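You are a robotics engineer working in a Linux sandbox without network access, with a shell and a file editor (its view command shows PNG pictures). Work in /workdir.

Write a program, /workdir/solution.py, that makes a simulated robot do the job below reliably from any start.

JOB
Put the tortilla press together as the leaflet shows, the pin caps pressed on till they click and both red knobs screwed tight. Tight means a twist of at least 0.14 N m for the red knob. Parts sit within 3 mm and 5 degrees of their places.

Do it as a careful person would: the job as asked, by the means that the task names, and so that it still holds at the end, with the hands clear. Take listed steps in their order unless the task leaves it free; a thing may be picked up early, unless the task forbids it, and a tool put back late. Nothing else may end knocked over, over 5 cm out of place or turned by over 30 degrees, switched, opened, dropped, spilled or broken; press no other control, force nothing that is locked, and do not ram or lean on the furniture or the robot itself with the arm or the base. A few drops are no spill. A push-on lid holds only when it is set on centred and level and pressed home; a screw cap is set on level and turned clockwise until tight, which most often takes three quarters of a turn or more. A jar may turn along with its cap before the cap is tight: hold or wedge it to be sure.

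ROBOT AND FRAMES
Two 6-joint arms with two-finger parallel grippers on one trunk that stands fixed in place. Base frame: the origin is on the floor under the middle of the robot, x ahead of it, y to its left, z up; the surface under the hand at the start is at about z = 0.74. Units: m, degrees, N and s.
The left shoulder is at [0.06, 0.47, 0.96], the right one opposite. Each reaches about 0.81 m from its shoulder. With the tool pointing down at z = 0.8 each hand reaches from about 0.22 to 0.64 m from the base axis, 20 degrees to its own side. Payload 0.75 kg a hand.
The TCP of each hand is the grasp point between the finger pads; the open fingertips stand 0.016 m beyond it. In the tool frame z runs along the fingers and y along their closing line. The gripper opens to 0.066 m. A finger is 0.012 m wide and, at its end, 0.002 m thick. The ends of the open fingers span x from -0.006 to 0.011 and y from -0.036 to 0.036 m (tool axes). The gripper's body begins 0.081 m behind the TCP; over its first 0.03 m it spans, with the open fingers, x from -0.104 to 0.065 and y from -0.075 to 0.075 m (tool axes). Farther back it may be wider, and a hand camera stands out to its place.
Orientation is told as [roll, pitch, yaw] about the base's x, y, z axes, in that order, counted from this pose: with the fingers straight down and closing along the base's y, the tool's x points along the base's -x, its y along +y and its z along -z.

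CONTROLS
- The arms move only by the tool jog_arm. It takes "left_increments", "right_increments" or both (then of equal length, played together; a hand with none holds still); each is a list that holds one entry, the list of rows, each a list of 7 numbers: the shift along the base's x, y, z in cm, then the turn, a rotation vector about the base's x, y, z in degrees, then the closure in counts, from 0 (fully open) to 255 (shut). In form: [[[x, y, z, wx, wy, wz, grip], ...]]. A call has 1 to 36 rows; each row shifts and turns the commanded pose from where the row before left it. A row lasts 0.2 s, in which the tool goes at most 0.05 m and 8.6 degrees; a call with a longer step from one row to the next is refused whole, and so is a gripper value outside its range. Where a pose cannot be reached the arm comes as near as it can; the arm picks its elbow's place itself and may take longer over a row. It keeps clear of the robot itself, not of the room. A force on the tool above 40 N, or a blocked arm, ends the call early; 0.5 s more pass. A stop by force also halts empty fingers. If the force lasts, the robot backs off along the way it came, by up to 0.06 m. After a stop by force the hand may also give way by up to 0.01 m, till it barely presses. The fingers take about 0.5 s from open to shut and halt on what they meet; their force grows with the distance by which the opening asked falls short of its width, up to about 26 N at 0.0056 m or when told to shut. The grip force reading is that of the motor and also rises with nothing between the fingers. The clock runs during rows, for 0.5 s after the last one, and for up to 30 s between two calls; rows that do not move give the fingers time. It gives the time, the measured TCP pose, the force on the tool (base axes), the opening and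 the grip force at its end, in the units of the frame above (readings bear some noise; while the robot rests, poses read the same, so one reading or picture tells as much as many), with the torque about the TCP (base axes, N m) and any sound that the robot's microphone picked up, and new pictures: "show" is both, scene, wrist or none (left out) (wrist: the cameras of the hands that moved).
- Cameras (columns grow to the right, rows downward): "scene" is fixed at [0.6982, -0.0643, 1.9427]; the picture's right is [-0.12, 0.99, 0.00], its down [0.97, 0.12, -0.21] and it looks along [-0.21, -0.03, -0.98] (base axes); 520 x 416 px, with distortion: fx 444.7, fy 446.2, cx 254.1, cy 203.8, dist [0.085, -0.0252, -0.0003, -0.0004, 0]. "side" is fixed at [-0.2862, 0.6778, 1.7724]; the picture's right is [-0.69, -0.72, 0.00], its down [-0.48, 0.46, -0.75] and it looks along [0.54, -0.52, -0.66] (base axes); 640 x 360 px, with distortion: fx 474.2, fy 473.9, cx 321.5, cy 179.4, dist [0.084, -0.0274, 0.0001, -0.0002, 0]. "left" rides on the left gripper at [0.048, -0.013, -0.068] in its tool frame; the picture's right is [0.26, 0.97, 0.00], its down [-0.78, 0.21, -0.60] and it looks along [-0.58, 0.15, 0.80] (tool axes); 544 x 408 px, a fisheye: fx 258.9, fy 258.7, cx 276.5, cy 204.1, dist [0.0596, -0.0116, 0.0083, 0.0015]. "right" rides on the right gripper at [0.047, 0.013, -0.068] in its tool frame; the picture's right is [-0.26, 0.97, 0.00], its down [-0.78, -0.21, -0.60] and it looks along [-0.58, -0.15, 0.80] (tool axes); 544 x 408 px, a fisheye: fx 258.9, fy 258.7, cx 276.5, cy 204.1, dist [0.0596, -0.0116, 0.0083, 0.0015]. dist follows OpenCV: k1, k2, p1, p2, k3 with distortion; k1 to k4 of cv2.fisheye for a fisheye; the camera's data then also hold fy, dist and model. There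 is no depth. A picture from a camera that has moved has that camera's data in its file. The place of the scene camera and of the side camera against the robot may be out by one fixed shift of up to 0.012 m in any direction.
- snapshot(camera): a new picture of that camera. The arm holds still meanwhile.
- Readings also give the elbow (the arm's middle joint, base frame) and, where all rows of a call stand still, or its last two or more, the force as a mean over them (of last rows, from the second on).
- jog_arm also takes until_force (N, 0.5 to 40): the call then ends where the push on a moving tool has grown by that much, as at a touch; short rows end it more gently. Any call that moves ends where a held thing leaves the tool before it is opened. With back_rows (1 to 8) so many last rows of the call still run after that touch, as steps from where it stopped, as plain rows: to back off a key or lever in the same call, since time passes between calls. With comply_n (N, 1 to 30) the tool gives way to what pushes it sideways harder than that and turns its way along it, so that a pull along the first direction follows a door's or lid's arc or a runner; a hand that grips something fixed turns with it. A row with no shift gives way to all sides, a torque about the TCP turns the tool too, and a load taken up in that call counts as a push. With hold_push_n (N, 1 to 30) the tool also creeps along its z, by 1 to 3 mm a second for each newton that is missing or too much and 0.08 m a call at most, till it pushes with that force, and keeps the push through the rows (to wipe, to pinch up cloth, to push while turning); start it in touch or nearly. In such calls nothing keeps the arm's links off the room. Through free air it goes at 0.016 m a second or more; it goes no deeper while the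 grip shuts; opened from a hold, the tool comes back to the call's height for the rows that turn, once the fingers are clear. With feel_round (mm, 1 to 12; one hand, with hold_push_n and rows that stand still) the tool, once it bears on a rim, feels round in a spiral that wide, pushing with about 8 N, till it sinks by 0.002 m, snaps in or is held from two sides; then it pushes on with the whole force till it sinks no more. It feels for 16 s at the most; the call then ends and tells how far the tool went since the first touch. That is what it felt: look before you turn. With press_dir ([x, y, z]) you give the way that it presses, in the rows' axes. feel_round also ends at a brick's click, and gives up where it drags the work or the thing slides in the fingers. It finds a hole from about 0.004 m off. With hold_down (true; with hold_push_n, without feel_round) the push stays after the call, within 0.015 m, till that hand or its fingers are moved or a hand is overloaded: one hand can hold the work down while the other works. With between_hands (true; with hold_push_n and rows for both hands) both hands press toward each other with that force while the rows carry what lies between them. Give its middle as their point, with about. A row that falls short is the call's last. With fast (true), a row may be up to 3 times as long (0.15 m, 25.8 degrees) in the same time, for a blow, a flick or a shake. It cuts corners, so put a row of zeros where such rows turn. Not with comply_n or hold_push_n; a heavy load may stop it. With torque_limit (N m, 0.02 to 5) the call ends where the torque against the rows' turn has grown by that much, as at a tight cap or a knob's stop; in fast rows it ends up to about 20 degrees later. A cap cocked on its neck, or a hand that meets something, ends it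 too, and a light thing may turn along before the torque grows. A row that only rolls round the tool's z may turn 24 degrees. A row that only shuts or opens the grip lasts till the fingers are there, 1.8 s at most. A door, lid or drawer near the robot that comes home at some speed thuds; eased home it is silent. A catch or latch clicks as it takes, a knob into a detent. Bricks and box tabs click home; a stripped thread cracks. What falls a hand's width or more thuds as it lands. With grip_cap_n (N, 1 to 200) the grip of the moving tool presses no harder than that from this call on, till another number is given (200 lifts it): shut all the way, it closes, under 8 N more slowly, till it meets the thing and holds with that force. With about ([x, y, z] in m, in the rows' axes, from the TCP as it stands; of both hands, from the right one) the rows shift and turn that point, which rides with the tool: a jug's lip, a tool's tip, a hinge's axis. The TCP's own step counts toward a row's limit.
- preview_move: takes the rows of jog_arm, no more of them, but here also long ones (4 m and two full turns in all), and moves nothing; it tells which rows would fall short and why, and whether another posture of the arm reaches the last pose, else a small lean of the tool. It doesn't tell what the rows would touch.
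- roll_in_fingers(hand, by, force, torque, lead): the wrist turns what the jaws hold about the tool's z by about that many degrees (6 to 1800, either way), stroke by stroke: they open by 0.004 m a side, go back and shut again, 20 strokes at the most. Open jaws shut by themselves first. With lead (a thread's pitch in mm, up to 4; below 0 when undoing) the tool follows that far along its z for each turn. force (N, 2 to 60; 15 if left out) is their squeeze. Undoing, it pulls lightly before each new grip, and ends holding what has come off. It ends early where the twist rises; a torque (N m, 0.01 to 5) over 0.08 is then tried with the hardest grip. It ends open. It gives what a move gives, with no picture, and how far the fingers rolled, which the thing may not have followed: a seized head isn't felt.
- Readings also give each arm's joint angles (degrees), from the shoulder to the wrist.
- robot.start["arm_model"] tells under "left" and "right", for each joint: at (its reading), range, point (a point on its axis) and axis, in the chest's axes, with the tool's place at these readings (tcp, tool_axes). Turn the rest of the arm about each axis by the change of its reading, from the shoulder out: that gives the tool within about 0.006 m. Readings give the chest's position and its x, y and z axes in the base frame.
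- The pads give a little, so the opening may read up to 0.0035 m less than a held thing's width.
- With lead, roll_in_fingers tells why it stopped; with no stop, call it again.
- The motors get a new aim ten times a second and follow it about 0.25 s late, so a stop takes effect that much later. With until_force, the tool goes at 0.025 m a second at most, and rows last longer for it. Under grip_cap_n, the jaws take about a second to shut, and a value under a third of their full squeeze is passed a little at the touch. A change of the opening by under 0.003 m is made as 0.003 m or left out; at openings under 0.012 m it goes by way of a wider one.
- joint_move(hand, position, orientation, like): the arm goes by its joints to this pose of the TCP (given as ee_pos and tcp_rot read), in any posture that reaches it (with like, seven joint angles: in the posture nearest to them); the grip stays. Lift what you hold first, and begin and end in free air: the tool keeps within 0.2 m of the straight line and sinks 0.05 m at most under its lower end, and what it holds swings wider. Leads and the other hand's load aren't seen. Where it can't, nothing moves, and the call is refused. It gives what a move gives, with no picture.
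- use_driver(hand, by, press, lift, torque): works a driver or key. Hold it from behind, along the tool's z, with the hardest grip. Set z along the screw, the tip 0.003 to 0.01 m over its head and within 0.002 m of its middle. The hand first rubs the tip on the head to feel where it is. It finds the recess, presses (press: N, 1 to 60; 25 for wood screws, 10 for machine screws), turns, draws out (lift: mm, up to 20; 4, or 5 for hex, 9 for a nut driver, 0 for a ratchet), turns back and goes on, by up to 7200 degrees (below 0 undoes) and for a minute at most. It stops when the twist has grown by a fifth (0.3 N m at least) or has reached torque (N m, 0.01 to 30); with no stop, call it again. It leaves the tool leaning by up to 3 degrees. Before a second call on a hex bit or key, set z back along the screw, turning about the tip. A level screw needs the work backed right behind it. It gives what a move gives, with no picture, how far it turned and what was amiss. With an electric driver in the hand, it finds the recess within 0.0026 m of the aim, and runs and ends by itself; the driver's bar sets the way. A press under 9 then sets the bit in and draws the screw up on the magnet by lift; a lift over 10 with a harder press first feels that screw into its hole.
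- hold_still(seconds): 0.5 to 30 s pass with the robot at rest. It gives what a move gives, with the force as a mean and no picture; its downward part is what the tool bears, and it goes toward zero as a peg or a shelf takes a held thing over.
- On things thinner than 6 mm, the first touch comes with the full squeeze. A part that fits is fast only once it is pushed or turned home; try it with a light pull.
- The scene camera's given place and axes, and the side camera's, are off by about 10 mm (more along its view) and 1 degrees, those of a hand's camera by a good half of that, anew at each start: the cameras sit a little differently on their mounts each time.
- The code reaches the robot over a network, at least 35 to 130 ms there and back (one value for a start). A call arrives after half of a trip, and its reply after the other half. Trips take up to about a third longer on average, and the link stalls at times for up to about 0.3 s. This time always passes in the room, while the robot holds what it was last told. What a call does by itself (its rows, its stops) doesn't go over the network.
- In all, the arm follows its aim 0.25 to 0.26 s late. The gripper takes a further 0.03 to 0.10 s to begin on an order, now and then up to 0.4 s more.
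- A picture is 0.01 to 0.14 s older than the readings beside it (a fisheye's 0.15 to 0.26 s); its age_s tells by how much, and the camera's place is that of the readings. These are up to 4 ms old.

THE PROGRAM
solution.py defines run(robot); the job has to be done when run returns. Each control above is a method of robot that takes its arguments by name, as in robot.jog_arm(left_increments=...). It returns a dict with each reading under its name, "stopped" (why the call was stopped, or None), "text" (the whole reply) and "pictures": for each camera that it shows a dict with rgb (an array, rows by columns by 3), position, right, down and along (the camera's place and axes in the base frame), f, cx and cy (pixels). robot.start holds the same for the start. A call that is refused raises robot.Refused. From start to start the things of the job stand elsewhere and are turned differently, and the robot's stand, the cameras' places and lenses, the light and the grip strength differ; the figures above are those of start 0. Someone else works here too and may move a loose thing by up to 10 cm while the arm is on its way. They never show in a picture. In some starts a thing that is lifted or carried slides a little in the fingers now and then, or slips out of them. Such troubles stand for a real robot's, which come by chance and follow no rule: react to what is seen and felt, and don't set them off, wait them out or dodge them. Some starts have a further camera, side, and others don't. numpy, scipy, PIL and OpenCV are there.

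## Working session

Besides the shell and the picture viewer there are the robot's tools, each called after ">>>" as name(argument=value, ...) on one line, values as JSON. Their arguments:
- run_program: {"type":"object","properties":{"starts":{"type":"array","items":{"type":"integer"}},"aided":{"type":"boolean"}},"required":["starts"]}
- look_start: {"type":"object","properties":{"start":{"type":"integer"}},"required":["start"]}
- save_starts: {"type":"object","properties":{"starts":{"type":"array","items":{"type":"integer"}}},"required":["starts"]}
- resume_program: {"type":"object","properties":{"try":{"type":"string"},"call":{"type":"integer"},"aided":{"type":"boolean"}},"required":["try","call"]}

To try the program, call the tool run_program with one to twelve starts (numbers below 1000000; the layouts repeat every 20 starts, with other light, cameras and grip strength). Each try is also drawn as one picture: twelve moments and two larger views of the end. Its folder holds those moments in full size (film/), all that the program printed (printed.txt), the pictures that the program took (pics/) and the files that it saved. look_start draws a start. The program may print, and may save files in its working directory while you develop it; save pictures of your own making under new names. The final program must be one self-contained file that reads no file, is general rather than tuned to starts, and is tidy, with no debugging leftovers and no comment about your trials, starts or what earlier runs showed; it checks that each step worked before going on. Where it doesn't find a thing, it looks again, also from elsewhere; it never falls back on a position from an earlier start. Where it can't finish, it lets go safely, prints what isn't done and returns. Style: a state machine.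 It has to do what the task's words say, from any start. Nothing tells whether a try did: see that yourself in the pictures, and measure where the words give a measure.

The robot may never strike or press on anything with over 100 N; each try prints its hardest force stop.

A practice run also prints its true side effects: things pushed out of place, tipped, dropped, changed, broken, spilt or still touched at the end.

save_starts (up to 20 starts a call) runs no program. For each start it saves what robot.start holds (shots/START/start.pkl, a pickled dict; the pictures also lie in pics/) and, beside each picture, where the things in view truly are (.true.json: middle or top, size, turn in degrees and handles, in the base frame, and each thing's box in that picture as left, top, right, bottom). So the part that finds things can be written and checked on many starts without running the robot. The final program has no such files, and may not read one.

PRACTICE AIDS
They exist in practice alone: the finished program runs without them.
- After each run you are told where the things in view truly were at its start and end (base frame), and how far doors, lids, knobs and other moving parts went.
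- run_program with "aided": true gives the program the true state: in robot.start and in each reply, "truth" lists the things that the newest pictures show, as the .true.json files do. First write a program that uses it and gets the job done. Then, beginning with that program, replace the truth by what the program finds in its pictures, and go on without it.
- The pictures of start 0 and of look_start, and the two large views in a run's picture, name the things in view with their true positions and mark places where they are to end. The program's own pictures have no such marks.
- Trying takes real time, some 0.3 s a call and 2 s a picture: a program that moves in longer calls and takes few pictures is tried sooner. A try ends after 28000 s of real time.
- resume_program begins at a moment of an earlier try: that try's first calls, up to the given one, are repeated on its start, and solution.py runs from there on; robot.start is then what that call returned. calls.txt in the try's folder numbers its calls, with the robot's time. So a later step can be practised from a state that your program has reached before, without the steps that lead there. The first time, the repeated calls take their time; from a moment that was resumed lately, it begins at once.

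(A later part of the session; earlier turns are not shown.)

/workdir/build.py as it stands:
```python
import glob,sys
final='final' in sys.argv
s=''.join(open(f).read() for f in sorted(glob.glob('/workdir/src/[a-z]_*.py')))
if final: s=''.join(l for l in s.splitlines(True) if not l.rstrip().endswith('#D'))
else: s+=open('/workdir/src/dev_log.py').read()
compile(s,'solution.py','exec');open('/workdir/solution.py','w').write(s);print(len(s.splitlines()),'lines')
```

```bash
cd /workdir && cat src/b_shapes.py && cat t60.py
```

```text
# ---------------------------------------------------------------- shapes of the parts, in mm

WOOD, RED, GREEN, PAPER, OTHER, CLOTH = range(6)


def prism(outline, low, high, axis=2):
    return np.vstack([np.insert(np.array(outline, float), axis, h, axis=1) for h in (low, high)])


def block(low, high):
    return np.array(list(itertools.product(*zip(low, high))), float)


def outline(left, right, low, high, below=0.0, above=0.0):
    """A rectangle with its lower and upper corners cut off."""
    lower = [(left, low + below), (left + below, low), (right - below, low), (right, low + below)]
    upper = [(right, high - above), (right - above, high), (left + above, high), (left, high - above)]
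    return np.array(lower[:4 if below else 1] + ([] if below else lower[3:]) + (upper if above else upper[1:3]))


def board(profile, half_width, bevel=1.0):
    """A profile in the x-z plane, drawn out along y, with bevelled edges."""
    along = unit(np.roll(profile, -1, 0) - profile)
    inward = np.c_[-along[:, 1], along[:, 0]]
    before = np.roll(inward, 1, 0)
    inner = profile + bevel * (inward + before) / (1 + np.sum(inward * before, 1, keepdims=True))
    return np.vstack([prism(profile, bevel - half_width, half_width - bevel, 1),
                      prism(inner, -half_width, half_width, 1)])


def lathe(profile, axis, centre=(0, 0, 0), sides=24):
    """A solid of (position, radius) pairs around one axis."""
    a = (np.arange(sides) + 0.5) * 2 * math.pi / sides
    return np.vstack([np.insert(r * np.c_[np.cos(a), np.sin(a)], axis, h, axis=1) for h, r in profile]) + centre


def spread(count):
    return (np.arange(count) * 0.618034 + 0.3) % 1


class Shape:
    """A union of convex pieces, with samples of its edges and of its surface."""

    def __init__(self, pieces, material=None, holes=(), boxes=None, step=1.0, skin=90, rounded=False):
        self.material, self.holes, self.step = material, holes, step / 1000
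        self.pieces = [v / 1000 for v, _ in pieces]
        self.colours = [c for _, c in pieces]
        hulls = [ConvexHull(v) for v in self.pieces]
        self.planes = [h.equations[np.unique(h.equations.round(5), axis=0, return_index=True)[1]] for h in hulls]
        self.balls = np.array([self.ball(v) for v in self.pieces])
        self.bound = self.ball(np.vstack(self.pieces))
        spans = np.array(boxes) / 1000 if boxes else np.array([(v.min(0), v.max(0)) for v in self.pieces])
        self.boxes = [(s.mean(0), (s[1] - s[0]) / 2) for s in spans]
        self.boxed = boxes is not None or all(len(p) < 20 for p in self.planes) and material != "paper"
        if material:
            self.sample_edges(hulls, holes)
            self.sample_skin(hulls, skin)
            self.smooth |= rounded
            self.points = np.vstack([self.skin, self.P[self.rank < 150 / len(self.P)]])

    @staticmethod
    def ball(points):
        centre = (points.min(0) + points.max(0)) / 2
        return np.r_[centre, norm(points - centre, axis=1).max()]

    def sample_edges(self, hulls, holes):
        rows = []
        for hull, colour in zip(hulls, self.colours):
            normals = hull.equations[:, :3]
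            for i, k in itertools.product(range(len(normals)), range(3)):
                j = hull.neighbors[i, k]
                if j > i and normals[i] @ normals[j] < 0.9999:
                    a, b = hull.points[np.delete(hull.simplices[i], k)]
                    n = max(1, round(norm(b - a) / self.step))
                    same = np.r_[unit(b - a), normals[i], normals[j], colour]
                    rows.append(np.c_[np.linspace(a, b, 2 * n + 1)[1::2], np.tile(same, (n, 1))])
        E = np.vstack(rows)
        for one, two in ((slice(6, 9), slice(9, 12)), (slice(9, 12), slice(6, 9))):
            n1, n2 = E[:, one], E[:, two]
            onward = unit(n2 - n1 * np.sum(n1 * n2, 1, keepdims=True))
            E = E[~self.inside(E[:, :3] + 2e-4 * onward - 2e-5 * n1) & ~self.inside(E[:, :3] + 2e-4 * n1 - 2e-5 * onward)]
        solid = len(E)
        for centre, normal, radius, colour in holes:
            ring = unit(lathe([(0, 1)], int(np.argmax(np.abs(normal))), sides=round(6.28e-3 * radius / self.step)))
            same = np.tile(np.r_[normal, normal, colour], (len(ring), 1))
            E = np.vstack([E, np.c_[(centre + ring * radius) / 1000, np.cross(normal, ring), same]])
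        self.P, self.T, self.A, self.B = E[:, :3], E[:, 3:6], E[:, 6:9], E[:, 9:12]
        self.colour, self.rank = E[:, 12].astype(int), spread(len(E))
        self.mark = (np.arange(len(E)) >= solid) | (self.colour == OTHER)
        self.smooth = (np.sum(self.A * self.B, 1) > 0.8) & (np.arange(len(E)) < solid)

    def sample_skin(self, hulls, count):
        faces = np.vstack([h.points[h.simplices] for h in hulls])
        normals = np.vstack([h.equations[:, :3] for h in hulls])
        colours = np.concatenate([[c] * len(h.simplices) for h, c in zip(hulls, self.colours)])
        area = norm(np.cross(faces[:, 1] - faces[:, 0], faces[:, 2] - faces[:, 0]), axis=1) / 2
        rng = np.random.default_rng(0)
        pick = rng.choice(len(area), 20 * count, p=area / area.sum())
        points = np.einsum("ij,ijk->ik", rng.dirichlet(np.ones(3), len(pick)), faces[pick])
        outer = ~self.inside(points + 1e-4 * normals[pick])
        points, pick = points[outer], pick[outer]
        both, chosen, gap = np.c_[points, normals[pick] * 0.15 * self.bound[3]], [], np.inf
        for _ in range(count):
            chosen.append(np.argmax(gap))
            gap = np.minimum(gap, norm(both - both[chosen[-1]], axis=1))
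        owner = np.argmin(norm(both[:, None] - both[chosen], axis=2), 1)
        share = np.bincount(owner, minlength=count) * area.sum() / len(outer)
        self.skin, self.skin_colour = points[chosen], colours[pick[chosen]]
        self.skin_area = normals[pick[chosen]] * share[:, None]

    def inside(self, points):
        return np.any([(points @ p[:, :3].T + p[:, 3]).max(1) < 0 for p in self.planes], 0)

    def distance(self, points):
        """Signed distance of points from the shape, on the safe side."""
        if not self.boxed:
            return np.min([(points @ p[:, :3].T + p[:, 3]).max(1) for p in self.planes], 0)
        gaps = [np.abs(points - centre) - half for centre, half in self.boxes]
        return np.min([norm(np.maximum(g, 0), axis=1) + np.minimum(g.max(1), 0) for g in gaps], 0)

    def cast(self, origin, rays):
        """Distance along each unit ray to the shape; infinite where it misses."""
        found = np.full(len(rays), np.inf)
        to = self.balls[:, :3] - origin
        ahead = rays @ to.T
        near = (np.sum(to * to, 1) - np.maximum(ahead, 0) ** 2 < self.balls[:, 3] ** 2)
        for k in np.flatnonzero(near.any(0)):
            planes, which = self.planes[k], np.flatnonzero(near[:, k])
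            slope = rays[which] @ planes[:, :3].T
            t = -(planes[:, :3] @ origin + planes[:, 3]) / np.where(np.abs(slope) < 1e-12, 1e-12, slope)
            enter, leave = np.where(slope < 0, t, 0).max(1), np.where(slope < 0, np.inf, t).min(1)
            found[which] = np.minimum(found[which], np.where(np.maximum(enter, 0) < leave, enter, np.inf))
        return found


SLOT_X, SLOT_Y, BASE_TOP = 109.7, 26.5, 31.5
PLATE_STUD, LEVER_STUD = np.array([-55.5, -58, 18]), np.array([120, 0, 28])


def base_shape():
    pieces, inner = [], 94.7
    for low, high, half, flare in ((0, 12, 10.6, 2), (12, BASE_TOP, 6.5, 3)):
        pieces.append(block((-inner, -90, low), (inner, 90, high)))
        a, b = SLOT_Y - half, SLOT_Y + half
        tongue = [(inner, a), (124, a), (130, a - flare), (inner, -a), (124, -a), (130, flare - a)]
        cheek = [(inner, b), (124, b), (130, b + flare), (130, 82), (122, 90), (inner, 90)]
        pieces += [prism(np.array(tongue) * (sx, 1), low, high) for sx in (1, -1)]
        pieces += [prism(np.array(cheek) * s, low, high) for s in itertools.product((1, -1), repeat=2)]
    boxes = [((-inner, -90, 0), (inner, 90, BASE_TOP))]
    boxes += [((-130, a, 0), (130, b, BASE_TOP)) for a, b in ((-90, -33), (-20, 20), (33, 90))]
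    return Shape([(v, WOOD) for v in pieces], "base", boxes=boxes, step=2, skin=220)


def bores(x, z, half_width):
    return [(np.array([x, s * half_width, z]), s * Y, 7.0, WOOD) for s in (1, -1)]


def stud(at):
    return lathe([(0, 2.7), (10, 2.7)], 2, at, 12)


def upright_shape(height):
    pieces = [board(outline(-15, 15, 0, 11), 10), board(outline(-15, 15, 9, 34.5), 6),
              board(outline(-15, 15, 32.5, height, above=6), 10)]
    return Shape([(v, WOOD) for v in pieces], "pale", bores(0, height - 18, 10), skin=140,
                 boxes=[((-15, -10, 0), (15, 10, height))])


def studded(pieces, at, material, holes, skin, T=np.eye(4)):
    """The plate or the lever, with the stud for its knob."""
    pieces = [(apply(T, v), WOOD) for v in pieces] + [(apply(T, stud(at)), OTHER)]
    holes = [(apply(T, centre), T[:3, :3] @ normal, *more) for centre, normal, *more in holes]
    return Shape(pieces, material, holes, step=1.5, skin=skin, boxes=[(v.min(0), v.max(0)) for v, _ in pieces])


def lever_shape(roll, height):
    """The lever as it lies when it has rolled about its length, its middle at this height over its origin."""
    T = frame(Z * height, turn(Y, -2.25 * (roll == 180)) @ turn(X, roll)) @ frame(-14 * Z)
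    shape = studded([board(outline(-140.5, 140.5, 0, 28, 6, 6), 15, 2)], LEVER_STUD, "pale", bores(-126, 14, 15), 200, T)
    shape.roll, shape.height = roll, height / 1000
    return shape


def plate_shape():
    angles = np.radians(np.arange(4)[:, None] * 90 + np.arange(0, 91, 30))
    corners = 75 * np.array([(1, 1), (-1, 1), (-1, -1), (1, -1)])[:, None] + 10 * np.dstack([np.cos(angles), np.sin(angles)])
    slab = board(corners.reshape(-1, 2), 9, 2)[:, [0, 2, 1]] + 9 * Z
    rib = board(np.array([(-70, 15), (85, 15), (85, 46), (-64, 46), (-70, 40)]), 15)
    tongue = board(np.array([(75, 18.5), (119, 18.5), (125, 24.5), (125, 40), (119, 46), (75, 46)]), 15)
    return studded([slab, rib, tongue], PLATE_STUD, "plate", bores(110, 32, 15), 260)


CAP_PROFILE = [(h, r / math.cos(math.pi / 8)) for h, r in ((-9, 10.1), (-8.1, 11), (8.1, 11), (9, 10.1))]
KNOB_PROFILE = [(0, 10.7), (17.5, 16.9), (26, 16.5), (32, 12.9), (36, 6.8)]
LEVERS = [lever_shape(*rest) for rest in ((0, 14), (90, 15), (135, 19.1), (180, 19.3), (225, 19.1), (270, 15))]
SHAPES = {
    "leaflet": Shape([(prism([(-97, 0), (55, 265), (97, 0)], -210, 210, 1), PAPER)], "paper", step=4, skin=200),
    "base": base_shape(),
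    "plate": plate_shape(),
    "lever": LEVERS[0],
    "rest": Shape([(block((-37.5, -55, 0), (37.5, 55, 16)), WOOD)], "rest", step=2,
                  boxes=[((-37.5, -55, 0), (37.5, 55, 22))]),
    "tall": upright_shape(110),
    "short": upright_shape(82),
    "pin": Shape([(lathe([(-6, 11), (6, 11)], 0), GREEN), (lathe([(6, 5), (90.5, 5), (93, 3)], 0), WOOD)], "dowel"),
    "cap": Shape([(lathe(CAP_PROFILE, 0, sides=8), GREEN)], "green", [(np.array([-9, 0, 0]), -X, 7.0, GREEN)],
                 [((-9, -11, -11), (9, 11, 11))], step=0.7, skin=70),
    "knob": Shape([(lathe(KNOB_PROFILE, 2), RED)], "red", [(np.zeros(3), -Z, 3.5, RED)], skin=70, rounded=True),
}

FINGER = [np.vstack([block((-0.5, 0.3, 18.5), (7.5, 2.7, 19)), block((-20, 4, -33), (19.5, 22.5, -32.5)),
                     block((-26, 7, -55), (18, 27, -49))]),
          lathe([(7, 10.5), (27, 10.5)], 1, (17.5, 0, -50.5), 12), block((-23, 7, -81), (20, 27, -55))]
FINGERS = [Shape([(v * (1, side, 1), OTHER) for v in FINGER]) for side in (1, -1)]
PALM = Shape([(block(*span), OTHER) for span in (
    ((-22, -76, -102), (20, 76, -76)), ((-40, -28, -225), (25, 28, -100)), ((-106, -30, -138), (-40, 30, -93)),
    ((20, -26, -95), (65, 26, -68)))])
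LINK = Shape([(block((-30, -30, -25), (30, 30, 325)), OTHER)])
STAND = Shape([(block((-400, -700, 690), (177, 700, 833)), OTHER)])
SHELF = Shape([(block((630, 220, 1190), (930, 800, 1330)), OTHER)])
ROOM = [(STAND, np.eye(4)), (SHELF, np.eye(4))]
BERTHS = {kind: Shape([(block((-19, -14, 0), (19, 14, height + 4)), OTHER)]) for kind, height in (("tall", 110), ("short", 82))}


exec(open('/workdir/dev.py').read())
def rest_shape(h0,a,b,L,w,d,H=22):
    rails=[[(-L,h0-1),(-28,h0-1),(-28,H-d),(-28-w,H),(-L,H)],[(-28,h0-1),(28,h0-1),(28,H-d),(28-w,H),(w-28,H),(-28,H-d)],[(L,h0-1),(28,h0-1),(28,H-d),(28+w,H),(L,H)]]
    pieces=[prism(outline(-37.5,37.5,-55,55,2,2),0,h0)]+[prism(r,a*s,b*s,0) for r in rails for s in (1,-1)]
    return Shape([(v,WOOD) for v in pieces],'rest',step=2)
data=[]
for run,c in (('032_start65','505l'),('032_start74','515l'),('032_start71','343l'),('032_start63','354l'),('032_start78','495l'),('032_start60','525l'),('032_start67','568l'),('032_start71','371l'),('032_start74','284l'),('032_start65','330l')):
    W,pic=loadov(ovfiles(run,[c])[0]);r=W.of_kind('rest')[0]
    W.observe(pic,[p for p in W.parts if p.kind!='rest']);data.append((W,pic,r))
def score(P,show=False):
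    S=rest_shape(*P) if P is not None else SHAPES['rest'];tot=[];ims=[]
    for W,pic,r in data:
        r.shape=S;W.reset(r,sigmas((3,3,0.3),(0.1,0.1,2)));W.rng=np.random.default_rng(0);e=W.measure(pic,r);tot.append((e.quality,e.score))
        if show:
            e.taken=True;uv=pic.project(apply(e.pose,np.zeros((1,3))))[0];x,y=(int(v) for v in uv);im=cv2.copyMakeBorder(drawfits(pic,{r:e},2),200,200,200,200,0);ims.append(im[y*2+20:y*2+380,x*2+20:x*2+380])
    if show:tile(ims[:8],4)
    return np.mean(tot,0)
print('old',score(None))
P=np.array([6,25,33,52,8,8.]);best=score(P)[0];print(best)
for step in (1.5,0.7,0.4):
    for k in range(6):
        for s in (1,-1):
            while True:
                Q=P.copy();Q[k]+=s*step;v=score(Q)[0]
                if v>best+0.001:P,best=Q,v
                else:break
    print(P,best,flush=True)
print(score(P,True))
```

```bash
cd /workdir && cat src/e_search.py && sed -n 1,297p src/d_world.py | grep -n "ROOM\|PALM\|def " 
```

```text
# ---------------------------------------------------------------- finding parts

def lying(height, axis, degrees):
    return frame((0, 0, height / 1000), turn(axis, degrees))


RESTS = {kind: [np.eye(4)] for kind in SHAPES}
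RESTS["cap"] = [lying(11, X, 0), lying(9, Y, 90), lying(9, Y, -90)]
RESTS["pin"] = [lying(10.6, Y, 3.8)]
RESTS["knob"] += [lying(18.5, Y, 95), lying(9.5, Y, 71), lying(36, Y, 180)]
for name in ("tall", "short"):
    RESTS[name] += [lying(10, X, 90), lying(15, Y, 90)]
PIN_PLACES = [frame((-0.046, y, 0.021)) for y in (0.028, -0.028)]
TABLE_AREA = (0.18, 0.9, -0.62, 0.6)
TABLE_TOP = Shape([(block((x, y, -1), (x + 195, y + 230, 0)), OTHER)
                   for x in range(160, 930, 195) for y in range(-630, 700, 230)])


class View:
    """What speaks for and against a part of each colour at each pixel, leaving out what is explained already."""

    def __init__(self, world, picture):
        world.set_state(picture.state)
        self.picture, self.eye = picture, world.cameras[picture.camera].pose()
        self.known = picture.valid * self.cover(TABLE_TOP, frame(Z * TABLE))
        if picture.camera not in SIDES:
            self.known *= 1 - self.cover(SHELF, np.eye(4))
        for side in SIDES:
            for shape, T in world.arm_shapes(side):
                if side != picture.camera or shape in FINGERS:
                    self.known *= 1 - self.cover(shape, T)
        maps = picture.maps
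        self.against = np.maximum.reduce([maps[CLOTH]] + [0.5 * m for m in maps[:OTHER]])
        self.claims = [m.copy() for m in maps[:OTHER]]
        for part in world.parts:
            if part.known:
                self.explain(part.shape, part.pose())

    def cover(self, shape, T):
        return cv2.dilate(self.picture.silhouette(shape, inv(self.eye) @ T), np.ones((5, 5)))

    def explain(self, shape, T):
        free = 1 - self.cover(shape, T)
        self.against = self.against * free
        for colour in range(OTHER) if PAPER in shape.colours else {WOOD, *shape.colours} - {OTHER}:
            self.claims[colour] *= free

    def votes(self, colour):
        claim = self.claims[colour]
        return (claim - self.against * (1 - claim)) * self.known


def evidence(views, shape, rest, spots, count=None):
    """For each (x, y, z, yaw): the area that the shape would explain in all views, less what speaks against it,
    the area that is judged at all, and the area that it would cover."""
    spin_z = spin(2, spots[:, 3]).astype(np.float32).swapaxes(1, 2)
    points = apply(rest, shape.skin[:count]).astype(np.float32) @ spin_z + spots[:, None, :3].astype(np.float32)
    areas = (shape.skin_area[:count] @ rest[:3, :3].T).astype(np.float32) @ spin_z
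    colours, total = shape.skin_colour[:count], np.zeros((3, len(spots)))
    for view in views:
        eye = view.eye.astype(np.float32)
        sight = points - eye[:3, 3]
        facing = np.maximum(-np.einsum("nmk,nmk->nm", areas, sight), 0) / np.sqrt(np.einsum("nmk,nmk->nm", sight, sight))
        uv = view.picture.project(sight @ eye[:3, :3])
        for colour in set(colours) - {OTHER}:
            mine = colours == colour
            votes = sample(view.maps[colour], uv[:, mine])
            total[0] += np.sum(votes * facing[:, mine], 1)
            total[1] += np.sum(np.abs(votes) * facing[:, mine], 1)
        total[2] += facing.sum(1) / len(views)
    return total


def search(views, shape, rests, area, floor, rng):
    """The pose of a shape at rest within (x0, x1, y0, y1) that explains the most: (pose, score, purity, views)."""
    for view in views:
        view.maps = {c: view.votes(c) for c in set(shape.colours) - {OTHER}}
    size = min(max(shape.bound[3] / 8, 0.005), 0.015)
    grid = np.stack(np.meshgrid(np.arange(*area[:2], size), np.arange(*area[2:], size)), -1)
    best, colour = (None, 0.0, 0.0, 0.0), shape.colours[0]
    for rest in rests:
        middle = apply(rest, np.median(shape.skin[shape.skin_colour == colour], 0))
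        rest = shifted(rest, -middle * (1, 1, 0))
        seeds = np.dstack([grid, floor(grid) + middle[2]])
        votes = sum(sample(v.maps[colour], v.picture.project(apply(inv(v.eye), seeds))) for v in views)
        seeds = seeds[votes > min(0.6, 0.4 * votes.max() + 0.1)] - Z * middle[2]
        if not len(seeds):
            continue
        turns = int(np.clip(9000 / len(seeds), 3, 24))
        spots = np.c_[np.repeat(seeds, turns, 0), spread(turns * len(seeds)) * 2 * math.pi][rng.permutation(turns * len(seeds))[:12000]]
        spots = spots[np.argsort(-evidence(views, shape, rest, spots, 24)[0])[:60]]
        spots = np.vstack([spots + (0, 0, 0, k * math.pi / 2) for k in range(4)])
        for scale in (1.0, 0.6, 0.35, 0.2, 0.0):
            score, judged, covered = evidence(views, shape, rest, spots)
            top = np.argsort(-score)[:16]
            if scale:
                noise = rng.normal(size=(240, 4)) * (size, size, 0, min(0.5, 2 * size / shape.bound[3])) * scale
                spots = np.vstack([spots[top], np.repeat(spots[top], 15, 0) + noise])
        k = top[0]
        if score[k] > best[1]:
            best = (frame(spots[k, :3], spin(2, spots[k, 3])) @ rest, score[k], score[k] / judged[k], judged[k] / covered[k])
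    return best


class Finder:
    """Finds parts in a set of pictures and enters them in the world."""

    TURNS = {"plate": (0, 90, 180, 270), "tall": (0, 45, 90, 135), "short": (0, 45, 90, 135), "cap": (0, 90, 180, 270)}

    def __init__(self, world, pictures):
        self.world, self.pictures, self.now = world, pictures, world.state
        for picture in pictures:
            picture.develop()
        self.renew()

    def renew(self):
        self.views = [View(self.world, p) for p in self.pictures]
        self.world.set_state(self.now)

    def each_picture(self):
        for picture in self.pictures:
            self.world.set_state(picture.state)
            yield picture
        self.world.set_state(self.now)

    def floor(self, xy, below):
        """Height of what a loose part would rest on: the table, or one of the broad parts below."""
        height = np.full(xy.shape[:-1], TABLE)
        for part in below:
            T, (centre, half) = part.pose(), part.shape.boxes[0]
            over = np.all(np.abs((xy - T[:2, 3]) @ T[:2, :2]) < (0.13 if part.kind == "base" else half[0], half[1]), -1)
            height = np.where(over, np.maximum(height, T[2, 3] + centre[2] + half[2]), height)
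        return height

    def candidate(self, kind, area=TABLE_AREA, fallen=False, rests=None):
        below = [p for p in self.world.parts if fallen and p.known and p.kind in ("base", "plate")]
        T, score, purity, seen = search(self.views, SHAPES[kind], rests or RESTS[kind][:None if fallen else 1], area,
                                        lambda xy: self.floor(xy, below), self.world.rng)
        note("candidate", kind, None if T is None else T[:3, 3], "%.4f %.2f %.2f" % (score, purity, seen))  #D
        return (T, score) if purity > (0.4 if kind in ("cap", "knob") else 0.6) and seen > 0.45 else (None, 0.0)

    def judge(self, part, T):
        """How well the part's edges, and its holes and studs, would agree with all the pictures at the pose T."""
        world, total = self.world, np.zeros(2)
        turning = float(np.clip(0.5 / part.shape.bound[3], 3, 10))
        if part.kind == "knob" and T[2, 2] < 0.9:
            world.put(part, None, T, *[about(T[:3, 2] * 0.02, 0, sigmas((3, 3, 1.5), 12))] * 2)
        else:
            world.put(part, None, T, sigmas((3, 3, 0.4), (0.3, 0.3, 0.01 if part.kind == "knob" else turning)))
        for picture in self.each_picture():
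            edges = world.measure(picture, part)
            if edges:
                total += edges.score, mark_contrast(picture, part.shape, edges.pose, world.scene_from(picture.camera, [part]))
        part.known = False
        return total

    def enter(self, guesses):
        """Enter the best of these guesses (part, pose, whether at its ordinary rest), turned the likeliest way."""
        options = []
        for part, T, ordinary in guesses:
            middle = apply(T, part.shape.bound[:3] * (part.kind != "plate"))
            turns = self.TURNS.get(part.kind, (0,)) if ordinary else (0, 180)
            options += [(part, turned(T, Z, a, middle), 1.25 if ordinary else 1.0) for a in turns]
        part, T, _ = max(options, key=lambda option: self.judge(*option[:2]) @ (1, 40) * option[2])
        self.judge(part, T)
        part.known, part.certainty = True, 0.0
        self.refine([part])
        for view in self.views:
            view.explain(part.shape, part.pose())
        return part

    def tell_roll(self, lever, T):
        """Give a fallen lever the shape that suits the side it lies on. Returns its pose."""
        def score(option):
            lever.shape, pose = option
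            return self.judge(lever, pose) @ (1, 40)

        lever.shape, T = max(itertools.product(LEVERS, (T, T @ frame(R=turn(Z, 180)))), key=score)
        note("roll", lever.shape.roll)  #D
        return T

    def refine(self, parts):
        for picture in self.each_picture():
            self.world.observe(picture, parts, trust=True)

    def calibrate(self, base):
        """Learn the offsets of the arms and cameras from the base. A false first fit would mislead the later ones,
        so each picture of a camera goes first once, and the order that explains the most edges counts."""
        world = self.world
        for camera in ("scene", *SIDES):
            own, start, results = [p for p in self.pictures if p.camera == camera], world.save(), []
            for first in range(len(own)):
                world.restore(start)
                fits = []
                for picture in own[first:] + own[:first]:
                    world.set_state(picture.state)
                    fits += world.observe(picture, [base], trust=True).values()
                results.append((sum(edges.score for edges in fits if edges.taken), world.save()))
            note("calibrate", camera, [round(r[0]) for r in results])  #D
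            world.restore(max(results, key=lambda result: result[0])[1])
        world.set_state(self.now)

    def find(self, kinds, area=TABLE_AREA, fallen=False):
        """Find as many of the missing parts of these look-alike kinds as the pictures show."""
        while True:
            missing = list({p.kind: p for p in self.world.parts if p.kind in kinds and not p.known}.values())
            found = [(p, *self.candidate(p.kind, area, fallen)) for p in missing]
            part, T, _ = max(found, key=lambda c: c[2], default=[None] * 3)
            if T is None:
                return
            if fallen and part.kind == "lever":
                T = self.tell_roll(part, T)
            guesses = [(p, T, True) for p in missing]
            if fallen and len(RESTS[part.kind]) > 1:
                x, y, _ = apply(T, part.shape.bound[:3])
                spot = x - 0.03, x + 0.03, y - 0.03, y + 0.03
                nearby = [(p, self.candidate(p.kind, spot, True, [rest])[0], k == 0) for p in missing for k, rest in enumerate(RESTS[p.kind])]
                guesses = [guess for guess in nearby if guess[1] is not None] or guesses
            self.enter(guesses)

    def find_pins_on_rest(self):
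        rest = self.world.of_kind("rest")[0]
        for pin in self.world.of_kind("pin"):
            if rest.known and not pin.known:
                places = [rest.pose() @ frame(R=turn(Z, a)) @ place for a in (0, 180) for place in PIN_PLACES]
                for view in self.views:
                    view.maps = {GREEN: view.votes(GREEN), WOOD: np.zeros_like(view.known)}
                spots = np.array([(*T[:3, 3], math.radians(heading(T[:3, 0]))) for T in places])
                score, judged, _ = evidence(self.views, pin.shape, np.eye(4), spots)
                if score.max() > 1e-4 and score.max() > 0.3 * judged[np.argmax(score)]:
                    self.enter([(pin, places[np.argmax(score)], True)])

    def find_all(self, area=TABLE_AREA, fallen=False):
        for kinds in ("leaflet", "base", "plate", "lever", "rest", "knob", "pin", "tall short", "knob", "cap"):
            if kinds == "pin":
                self.find_pins_on_rest()
            self.find(kinds.split(), area, fallen)


3:def sigmas(mm, degrees):
7:def cross_matrix(v):
11:def about(point, origin, sigma):
27:    def __init__(self, slot, parent, local):
30:    def pose(self):
33:    def correct(self, local, change):
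36:    def jacobian(self, point):
47:    def __init__(self, slot, chain):
51:    def read(self, q):
54:    def pose(self):
59:    def correct(self, local, change):
62:    def jacobian(self, point):
69:    def __init__(self, slot, kind):
81:    def __init__(self, start):
101:    def of_kind(self, kind):
104:    def read_state(self, reply):
112:    def set_state(self, state):
124:    def save(self):
127:    def restore(self, saved):
132:    def loosen(self, node, sigma):
136:    def reset(self, node, sigma):
140:    def put(self, part, parent, local, sigma, play=TABLE_PLAY):
145:    def doubt_calibration(self):
154:    def picture(self, camera, data):
160:    def posture(self, side):
163:    def arm_shapes(self, side, hand=None):
168:        return ([(PALM, hand)] + [(f, hand @ frame(Y * half * s)) for f, s in zip(FINGERS, (1, -1))]
171:    def scene_from(self, camera, without=()):
174:        things = [(p.shape, p.pose()) for p in self.parts if p.known and p not in without] + ROOM
179:    def relation(self, camera, part):
185:    def measure(self, picture, part):
206:    def absorb(self, camera, part, edges):
221:    def stands_level(self, part, other):
232:    def check_direction(self, picture, part):
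241:    def bare_share(self, picture, part):
252:    def track(self, picture, part, may_shift):
267:    def learn(self, picture, part, edges):
277:    def observe(self, picture, parts, trust=False):
```

```bash
cd /workdir && export OMP_NUM_THREADS=1 && cat t53.py t54.py ed.py && python3 build.py && timeout 300 python3 t54.py 2>&1 | tail -50 | cut -c1-170; timeout 100 python3 t53.py 2>&1 | tail -12 | cut -c1-260
```

```text
import pickle,sys,glob,numpy as np
for d in sorted(glob.glob('/workdir/runs/0[12345]*/log.pkl')):
    f=open(d,'rb');c=0
    try:
        while True:
            r=pickle.load(f);n,k,e=r[:3];i=r[-1]
            for key in e:
                if 'reach' in key and c<3: c+=1;print(d.split('/')[3],i,key[:5],e[key], e['stopped'])
    except Exception: pass
__name__='x';exec(open('/workdir/solution.py').read())
import pickle,sys,glob,re
def capsule_gap(a0,a1,b0,b1):
    u=np.linspace(0,1,30)[:,None]
    A=a0+u*(a1-a0);B=b0+u*(b1-b0)
    return np.min(norm(A[:,None]-B[None],axis=2))
for d in sorted(glob.glob('/workdir/runs/032*/log.pkl')+glob.glob('/workdir/runs/027*/log.pkl')):
    f=open(d,'rb');rows=[]
    try:
        while True:
            n,k,e,x,i=pickle.load(f)
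            if n=='start': ch={s:Chain(e['arm_model'][s],np.array(e['chest position'])) for s in SIDES}
            if n=='jog_arm' and x and len(k)==2 and 'left_increments' in k and 'right_increments' in k and e['left_opening']<0.03 and e['right_opening']<0.03:
                L,R=(ch[s].pose(x[s][0]) for s in SIDES)
                pl,pr=(np.vstack([apply(T,v) for v in PALM.pieces]) for T in (L,R))
                gap=min(PALM.distance(apply(inv(L)@R,np.vstack([np.linspace(a,b,6) for v in PALM.pieces for a in v for b in v]))).min(),9)
                rows.append((i,(L[1,3]-R[1,3])*1000,gap*1000,math.degrees(math.asin(-L[1,2])),math.degrees(math.asin(R[1,2])),L[1,0],R[1,0],any('reach' in key for key in e),e['left_ee_pos'][0]))
    except EOFError: pass
    for grp in (lambda r:r[8]<0.38,lambda r:r[8]>=0.38):
        g=[r for r in rows if grp(r)]
        if g:
            r=min(g,key=lambda r:r[2]);print(d.split('/')[3],'call %d tcp gap %.0f palm gap %.0f lean %.0f %.0f x_y %.2f %.2f %s x=%.2f'%r)
def sub(f,a,b,n=1):
    f='/workdir/src/'+f;s=open(f).read(); assert s.count(a)>=1,(f,a); assert n==0 or s.count(a)==1,('many',f,a); open(f,'w').write(s.replace(a,b))
def cut(f,a,b,new):
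    """replace from the start of a up to (not including) b"""
    f='/workdir/src/'+f;s=open(f).read();i=s.index(a);j=s.index(b,i+1) if b else len(s);open(f,'w').write(s[:i]+new+s[j:])
2947 lines
027_start40 call 481 tcp gap 47 palm gap 5 lean 29 32 x_y 0.87 0.84 False x=0.28
027_start40 call 1610 tcp gap 43 palm gap -22 lean 31 29 x_y 0.85 -0.87 False x=0.51
027_start44 call 444 tcp gap 58 palm gap 18 lean 30 30 x_y 0.87 0.87 False x=0.27
027_start44 call 635 tcp gap -12 palm gap -6 lean 36 29 x_y 0.81 0.87 False x=0.48
027_start45 call 362 tcp gap 44 palm gap 13 lean 31 30 x_y 0.86 0.86 False x=0.26
027_start45 call 596 tcp gap -2 palm gap -5 lean 35 34 x_y 0.82 0.81 False x=0.48
027_start48 call 424 tcp gap 49 palm gap 13 lean 30 30 x_y 0.86 0.86 False x=0.26
027_start48 call 634 tcp gap -3 palm gap 2 lean 37 35 x_y 0.80 0.80 False x=0.48
027_start49 call 494 tcp gap 66 palm gap 28 lean 29 38 x_y 0.87 0.78 False x=0.25
027_start49 call 734 tcp gap 38 palm gap 12 lean 35 36 x_y 0.82 0.77 False x=0.47
027_start51 call 417 tcp gap 67 palm gap 25 lean 30 30 x_y 0.87 0.86 False x=0.27
027_start52 call 467 tcp gap 48 palm gap 14 lean 31 29 x_y 0.86 0.87 False x=0.26
027_start52 call 655 tcp gap -2 palm gap -11 lean 34 29 x_y 0.82 0.86 False x=0.48
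027_start53 call 426 tcp gap 52 palm gap 24 lean 32 33 x_y 0.84 0.83 False x=0.26
027_start53 call 573 tcp gap 13 palm gap -11 lean 37 27 x_y -0.79 0.88 False x=0.49
027_start56 call 422 tcp gap 40 palm gap 23 lean 31 38 x_y 0.85 0.78 False x=0.26
027_start56 call 589 tcp gap -9 palm gap -5 lean 29 38 x_y 0.87 0.77 False x=0.48
027_start59 call 474 tcp gap 45 palm gap 18 lean 35 32 x_y 0.78 0.84 False x=0.30
027_start59 call 643 tcp gap -10 palm gap -13 lean 34 35 x_y -0.77 0.82 False x=0.52
032_start60 call 417 tcp gap 37 palm gap 11 lean 30 31 x_y 0.86 0.86 False x=0.27
032_start60 call 611 tcp gap 4 palm gap -22 lean 32 29 x_y 0.84 -0.87 True x=0.49
032_start61 call 421 tcp gap 79 palm gap 22 lean 29 29 x_y 0.87 0.87 False x=0.26
032_start61 call 596 tcp gap 5 palm gap 1 lean 38 29 x_y 0.79 0.85 False x=0.48
032_start62 call 529 tcp gap 57 palm gap 14 lean 29 31 x_y 0.87 0.85 False x=0.26
032_start62 call 710 tcp gap -0 palm gap -13 lean 34 31 x_y 0.83 0.84 False x=0.48
032_start63 call 448 tcp gap 55 palm gap 18 lean 30 30 x_y 0.86 0.87 False x=0.26
032_start63 call 679 tcp gap 0 palm gap -7 lean 35 31 x_y 0.81 0.86 False x=0.49
032_start65 call 422 tcp gap 65 palm gap 16 lean 28 31 x_y 0.88 0.85 False x=0.27
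032_start65 call 602 tcp gap -1 palm gap 1 lean 35 36 x_y 0.81 0.81 False x=0.49
032_start67 call 426 tcp gap 54 palm gap 30 lean 30 36 x_y 0.86 0.79 False x=0.26
032_start67 call 695 tcp gap 18 palm gap -5 lean 35 31 x_y -0.82 0.84 False x=0.48
032_start74 call 385 tcp gap 49 palm gap 18 lean 32 33 x_y 0.84 0.84 False x=0.27
032_start74 call 609 tcp gap -7 palm gap 8 lean 38 39 x_y 0.78 0.77 False x=0.49
032_start76 call 389 tcp gap 44 palm gap 8 lean 30 33 x_y 0.86 0.84 False x=0.28
032_start76 call 542 tcp gap 6 palm gap -1 lean 34 40 x_y 0.82 0.77 False x=0.50
032_start78 call 392 tcp gap 45 palm gap 11 lean 30 31 x_y 0.86 0.86 False x=0.29
032_start78 call 588 tcp gap -6 palm gap -3 lean 36 36 x_y 0.80 0.81 False x=0.51
014_start18 195 right row 21 (row 21: joint 4, 6 at its end (1 is at the shoulder); short by 0.006 m and 1.0 degrees) None
024_start6 319 left  row 1 (row 1: the arm would meet the other arm; short by 0.013 m and 1.0 degrees) None
024_start6 322 left  row 10 (row 10: the arm would meet the robot's body; short by 0.022 m and 7.0 degrees) None
024_start6 324 left  row 5 (row 5: the arm would meet the robot's body; short by 0.008 m and 2.0 degrees) None
032_start60 611 left  row 3 (row 3: the arm would meet the other arm; short by 0.004 m and 0.0 degrees) None
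032_start60 614 right row 1 (row 1: the arm would meet the other arm; short by 0.015 m and 2.0 degrees) None
032_start60 616 left  row 1 (row 1: the arm would meet the other arm; short by 0.021 m and 2.0 degrees) None
032_start67 328 left  row 28 (row 28: the arm would meet the robot's body; short by 0.006 m and 1.0 degrees) None
032_start78 298 left  row 24 (row 24: the arm would meet the robot's body; short by 0.009 m and 2.0 degrees) None
```

```bash
cd /workdir && export OMP_NUM_THREADS=1 && sed -n 1,25p src/a_geom.py && grep -n "def nudged" -A6 src/a_geom.py && grep -n "def twist_to" -A6 src/a_geom.py && cat dry.py | head -80
```

```text
import itertools
import math

import cv2
import numpy as np
from scipy.spatial import ConvexHull
from scipy.spatial.transform import Rotation

# ---------------------------------------------------------------- geometry

TABLE = 0.74
X, Y, Z = np.eye(3)
TOOL_DOWN = np.diag([-1.0, 1.0, -1.0])
norm = np.linalg.norm


def unit(v):
    return v / (norm(v, axis=-1, keepdims=True) + 1e-12)


def rot(vec):
    """Rotation matrix of a rotation vector in radians."""
    return cv2.Rodrigues(np.asarray(vec, float))[0]


58:def nudged(T, twist):
59-    """T shifted by twist[:3] and turned about its own origin by twist[3:]."""
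60-    return frame(T[:3, 3] + twist[:3], rot(twist[3:]) @ T[:3, :3])
61-
62-
63-def turned(T, axis, degrees, centre):
64-    """T turned about the line through `centre` along `axis`."""
69:def twist_to(A, B):
70-    return np.r_[B[:3, 3] - A[:3, 3], rotvec(B[:3, :3] @ A[:3, :3].T)]
71-
72-
73-def angle(A, B):
74-    return math.degrees(norm(twist_to(A, B)[3:]))
75-
"""dry.py starts... : state machine against a kinematic mock with perfect sight"""
exec(open('/workdir/dev.py').read())
def dev_checkpoint(job,state):
    job.trace.append(state[:5] if state!='take_stock' else '')
    if VERB[0]:print('==',state,'%.0f'%job.rig.robot.t)
def dev_trouble():
    print('   TROUBLE',J.seat and J.seat.name,traceback.format_exc().strip().split("\n")[-1], [f.name for f in traceback.extract_tb(sys.exc_info()[2])])
class Mock:
    class Refused(Exception):pass
    def __init__(s,n):
        s.start=pickle.load(open('/workdir/shots/%d/start.pkl'%n,'rb'));s.t=0;s.r=dict(s.start);s.aim={};s.q={};s.w={k:0.066 for k in SIDES};s.rolled=0;s.pics=0;s.hold={k:0.02 for k in SIDES}
    def out(s,**k):
        for side,q in s.q.items():
            c=J.world.chains[side];T=c.pose(q);a=np.degrees(q*c.signs)
            s.r[side+'_joint angles']=[a[0],a[1],0,*a[2:]];s.r[side+'_ee_pos']=T[:3,3];s.r[side+'_tcp_rot']=Rotation.from_matrix(T[:3,:3]@TOOL_DOWN).as_euler('xyz',degrees=True)
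            s.r[side+'_opening']=s.w[side];s.r[side+'_wrist_torque']=[0,0,0.05+min(0.4,max(0,s.rolled-2160)*0.04)]
        return dict(s.r,time=s.t,stopped=None,**k)
    def joint_move(s,hand,position,orientation):
        T=frame(position,Rotation.from_euler('xyz',orientation,degrees=True).as_matrix()@TOOL_DOWN);s.aim[hand]=T;c=J.world.chains[hand];q=c.solve(T);s.q[hand]=q+c.droop(q)[0];s.t+=3;return s.out()
    def jog_arm(s,**k):
        heard=None
        for side in SIDES:
            c=J.world.chains[side];arm=J.arms[side]
            for r in k.get(side+'_increments',[[]])[0]:
                assert norm(r[:3])<5 and norm(r[3:6])<8.6,r
                s.aim[side]=nudged(s.aim[side],np.r_[np.array(r[:3])/100,np.radians(r[3:6])]);q=c.solve(s.aim[side]);sag,band=c.droop(q)
                old=s.q[side];q=q-arm.strain+sag;s.q[side]=np.clip(old,q-band,q+band)
                s.w[side]=max(0.066*(1-r[6]/255),s.hold[side] if r[6]==255 else 0)
                if r[6]==255 and J.seat and J.seat.kind=='knob' and J.seat.part and not arm.held:s.rolled+=math.degrees(s.q[side][5]-old[5])
                if np.abs(arm.strain).max()>0.03 and len(k)>1 and 'right_increments' in k and 'left_increments' in k:heard='snap'
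        s.t+=0.7+0.2*max(len(v[0]) for a,v in k.items() if a.endswith('ments'));return s.out(heard=heard)
class Dry(Job):
    def survey(s):
        W=s.world;s.rig.unfold()
        if s.base.known:return 'take_stock'
        for k,T in truth(s.n):
            if k=='leaflet':continue
            p=next(p for p in W.of_kind(k) if not p.known);W.put(p,None,T,sigmas(1,1))
        W.put(W.parts[0],None,flat(max(0.77,apply(s.base.pose(),s.base.shape.P)[:,0].max()+0.13),-0.07,0),sigmas(1,1));s.rig.robot.t+=40
        return 'take_stock'
    def look(s,*c):
        s.rig.robot.t+=1.2;s.rig.robot.pics+=len(c);return {p for p in s.world.parts if p.known}
    def reach_for(s,arm,part,grasp,*a,**k):
        s.rig.robot.hold[arm.side]=grasp.width-0.002;s.rig.robot.rolled=0;return super().reach_for(arm,part,grasp,*a,**k)
    def touch_down(s,arm,seat):pass
    def press_on(s,arm,helper,seat):
        arm.line(seat.tool(arm.held,0.0));return True
    def take(s):
        s.trace.append('(%s %s%s)'%(s.move.part.kind,s.move.side[0],'' if s.move.mounts else '*'));return super().take()
    def drag(s):
        s.trace.append('(DRAG %s %s)'%(s.move.part.kind,s.move.side[0]));return super().drag()
if __name__=='__main__':
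  args=sys.argv[1:]
  if 'v' in args:VERB[0]=1;args.remove('v')
  for n in map(int,args):
    t=time.time();R=Mock(n%20);J=Dry(R);J.n=n%20;J.trace=[];J.world.rng=J.planner.rng=np.random.default_rng(n//20)
    try:J.run()
    except Exception:traceback.print_exc()
    print(n,'sim %.0f pics %d cpu %.0f'%(R.t,R.pics,time.time()-t),' '.join(x for x in J.trace if x[:1]=='(' or x in('regri','searc','recov','check','surve')),flush=True)
```

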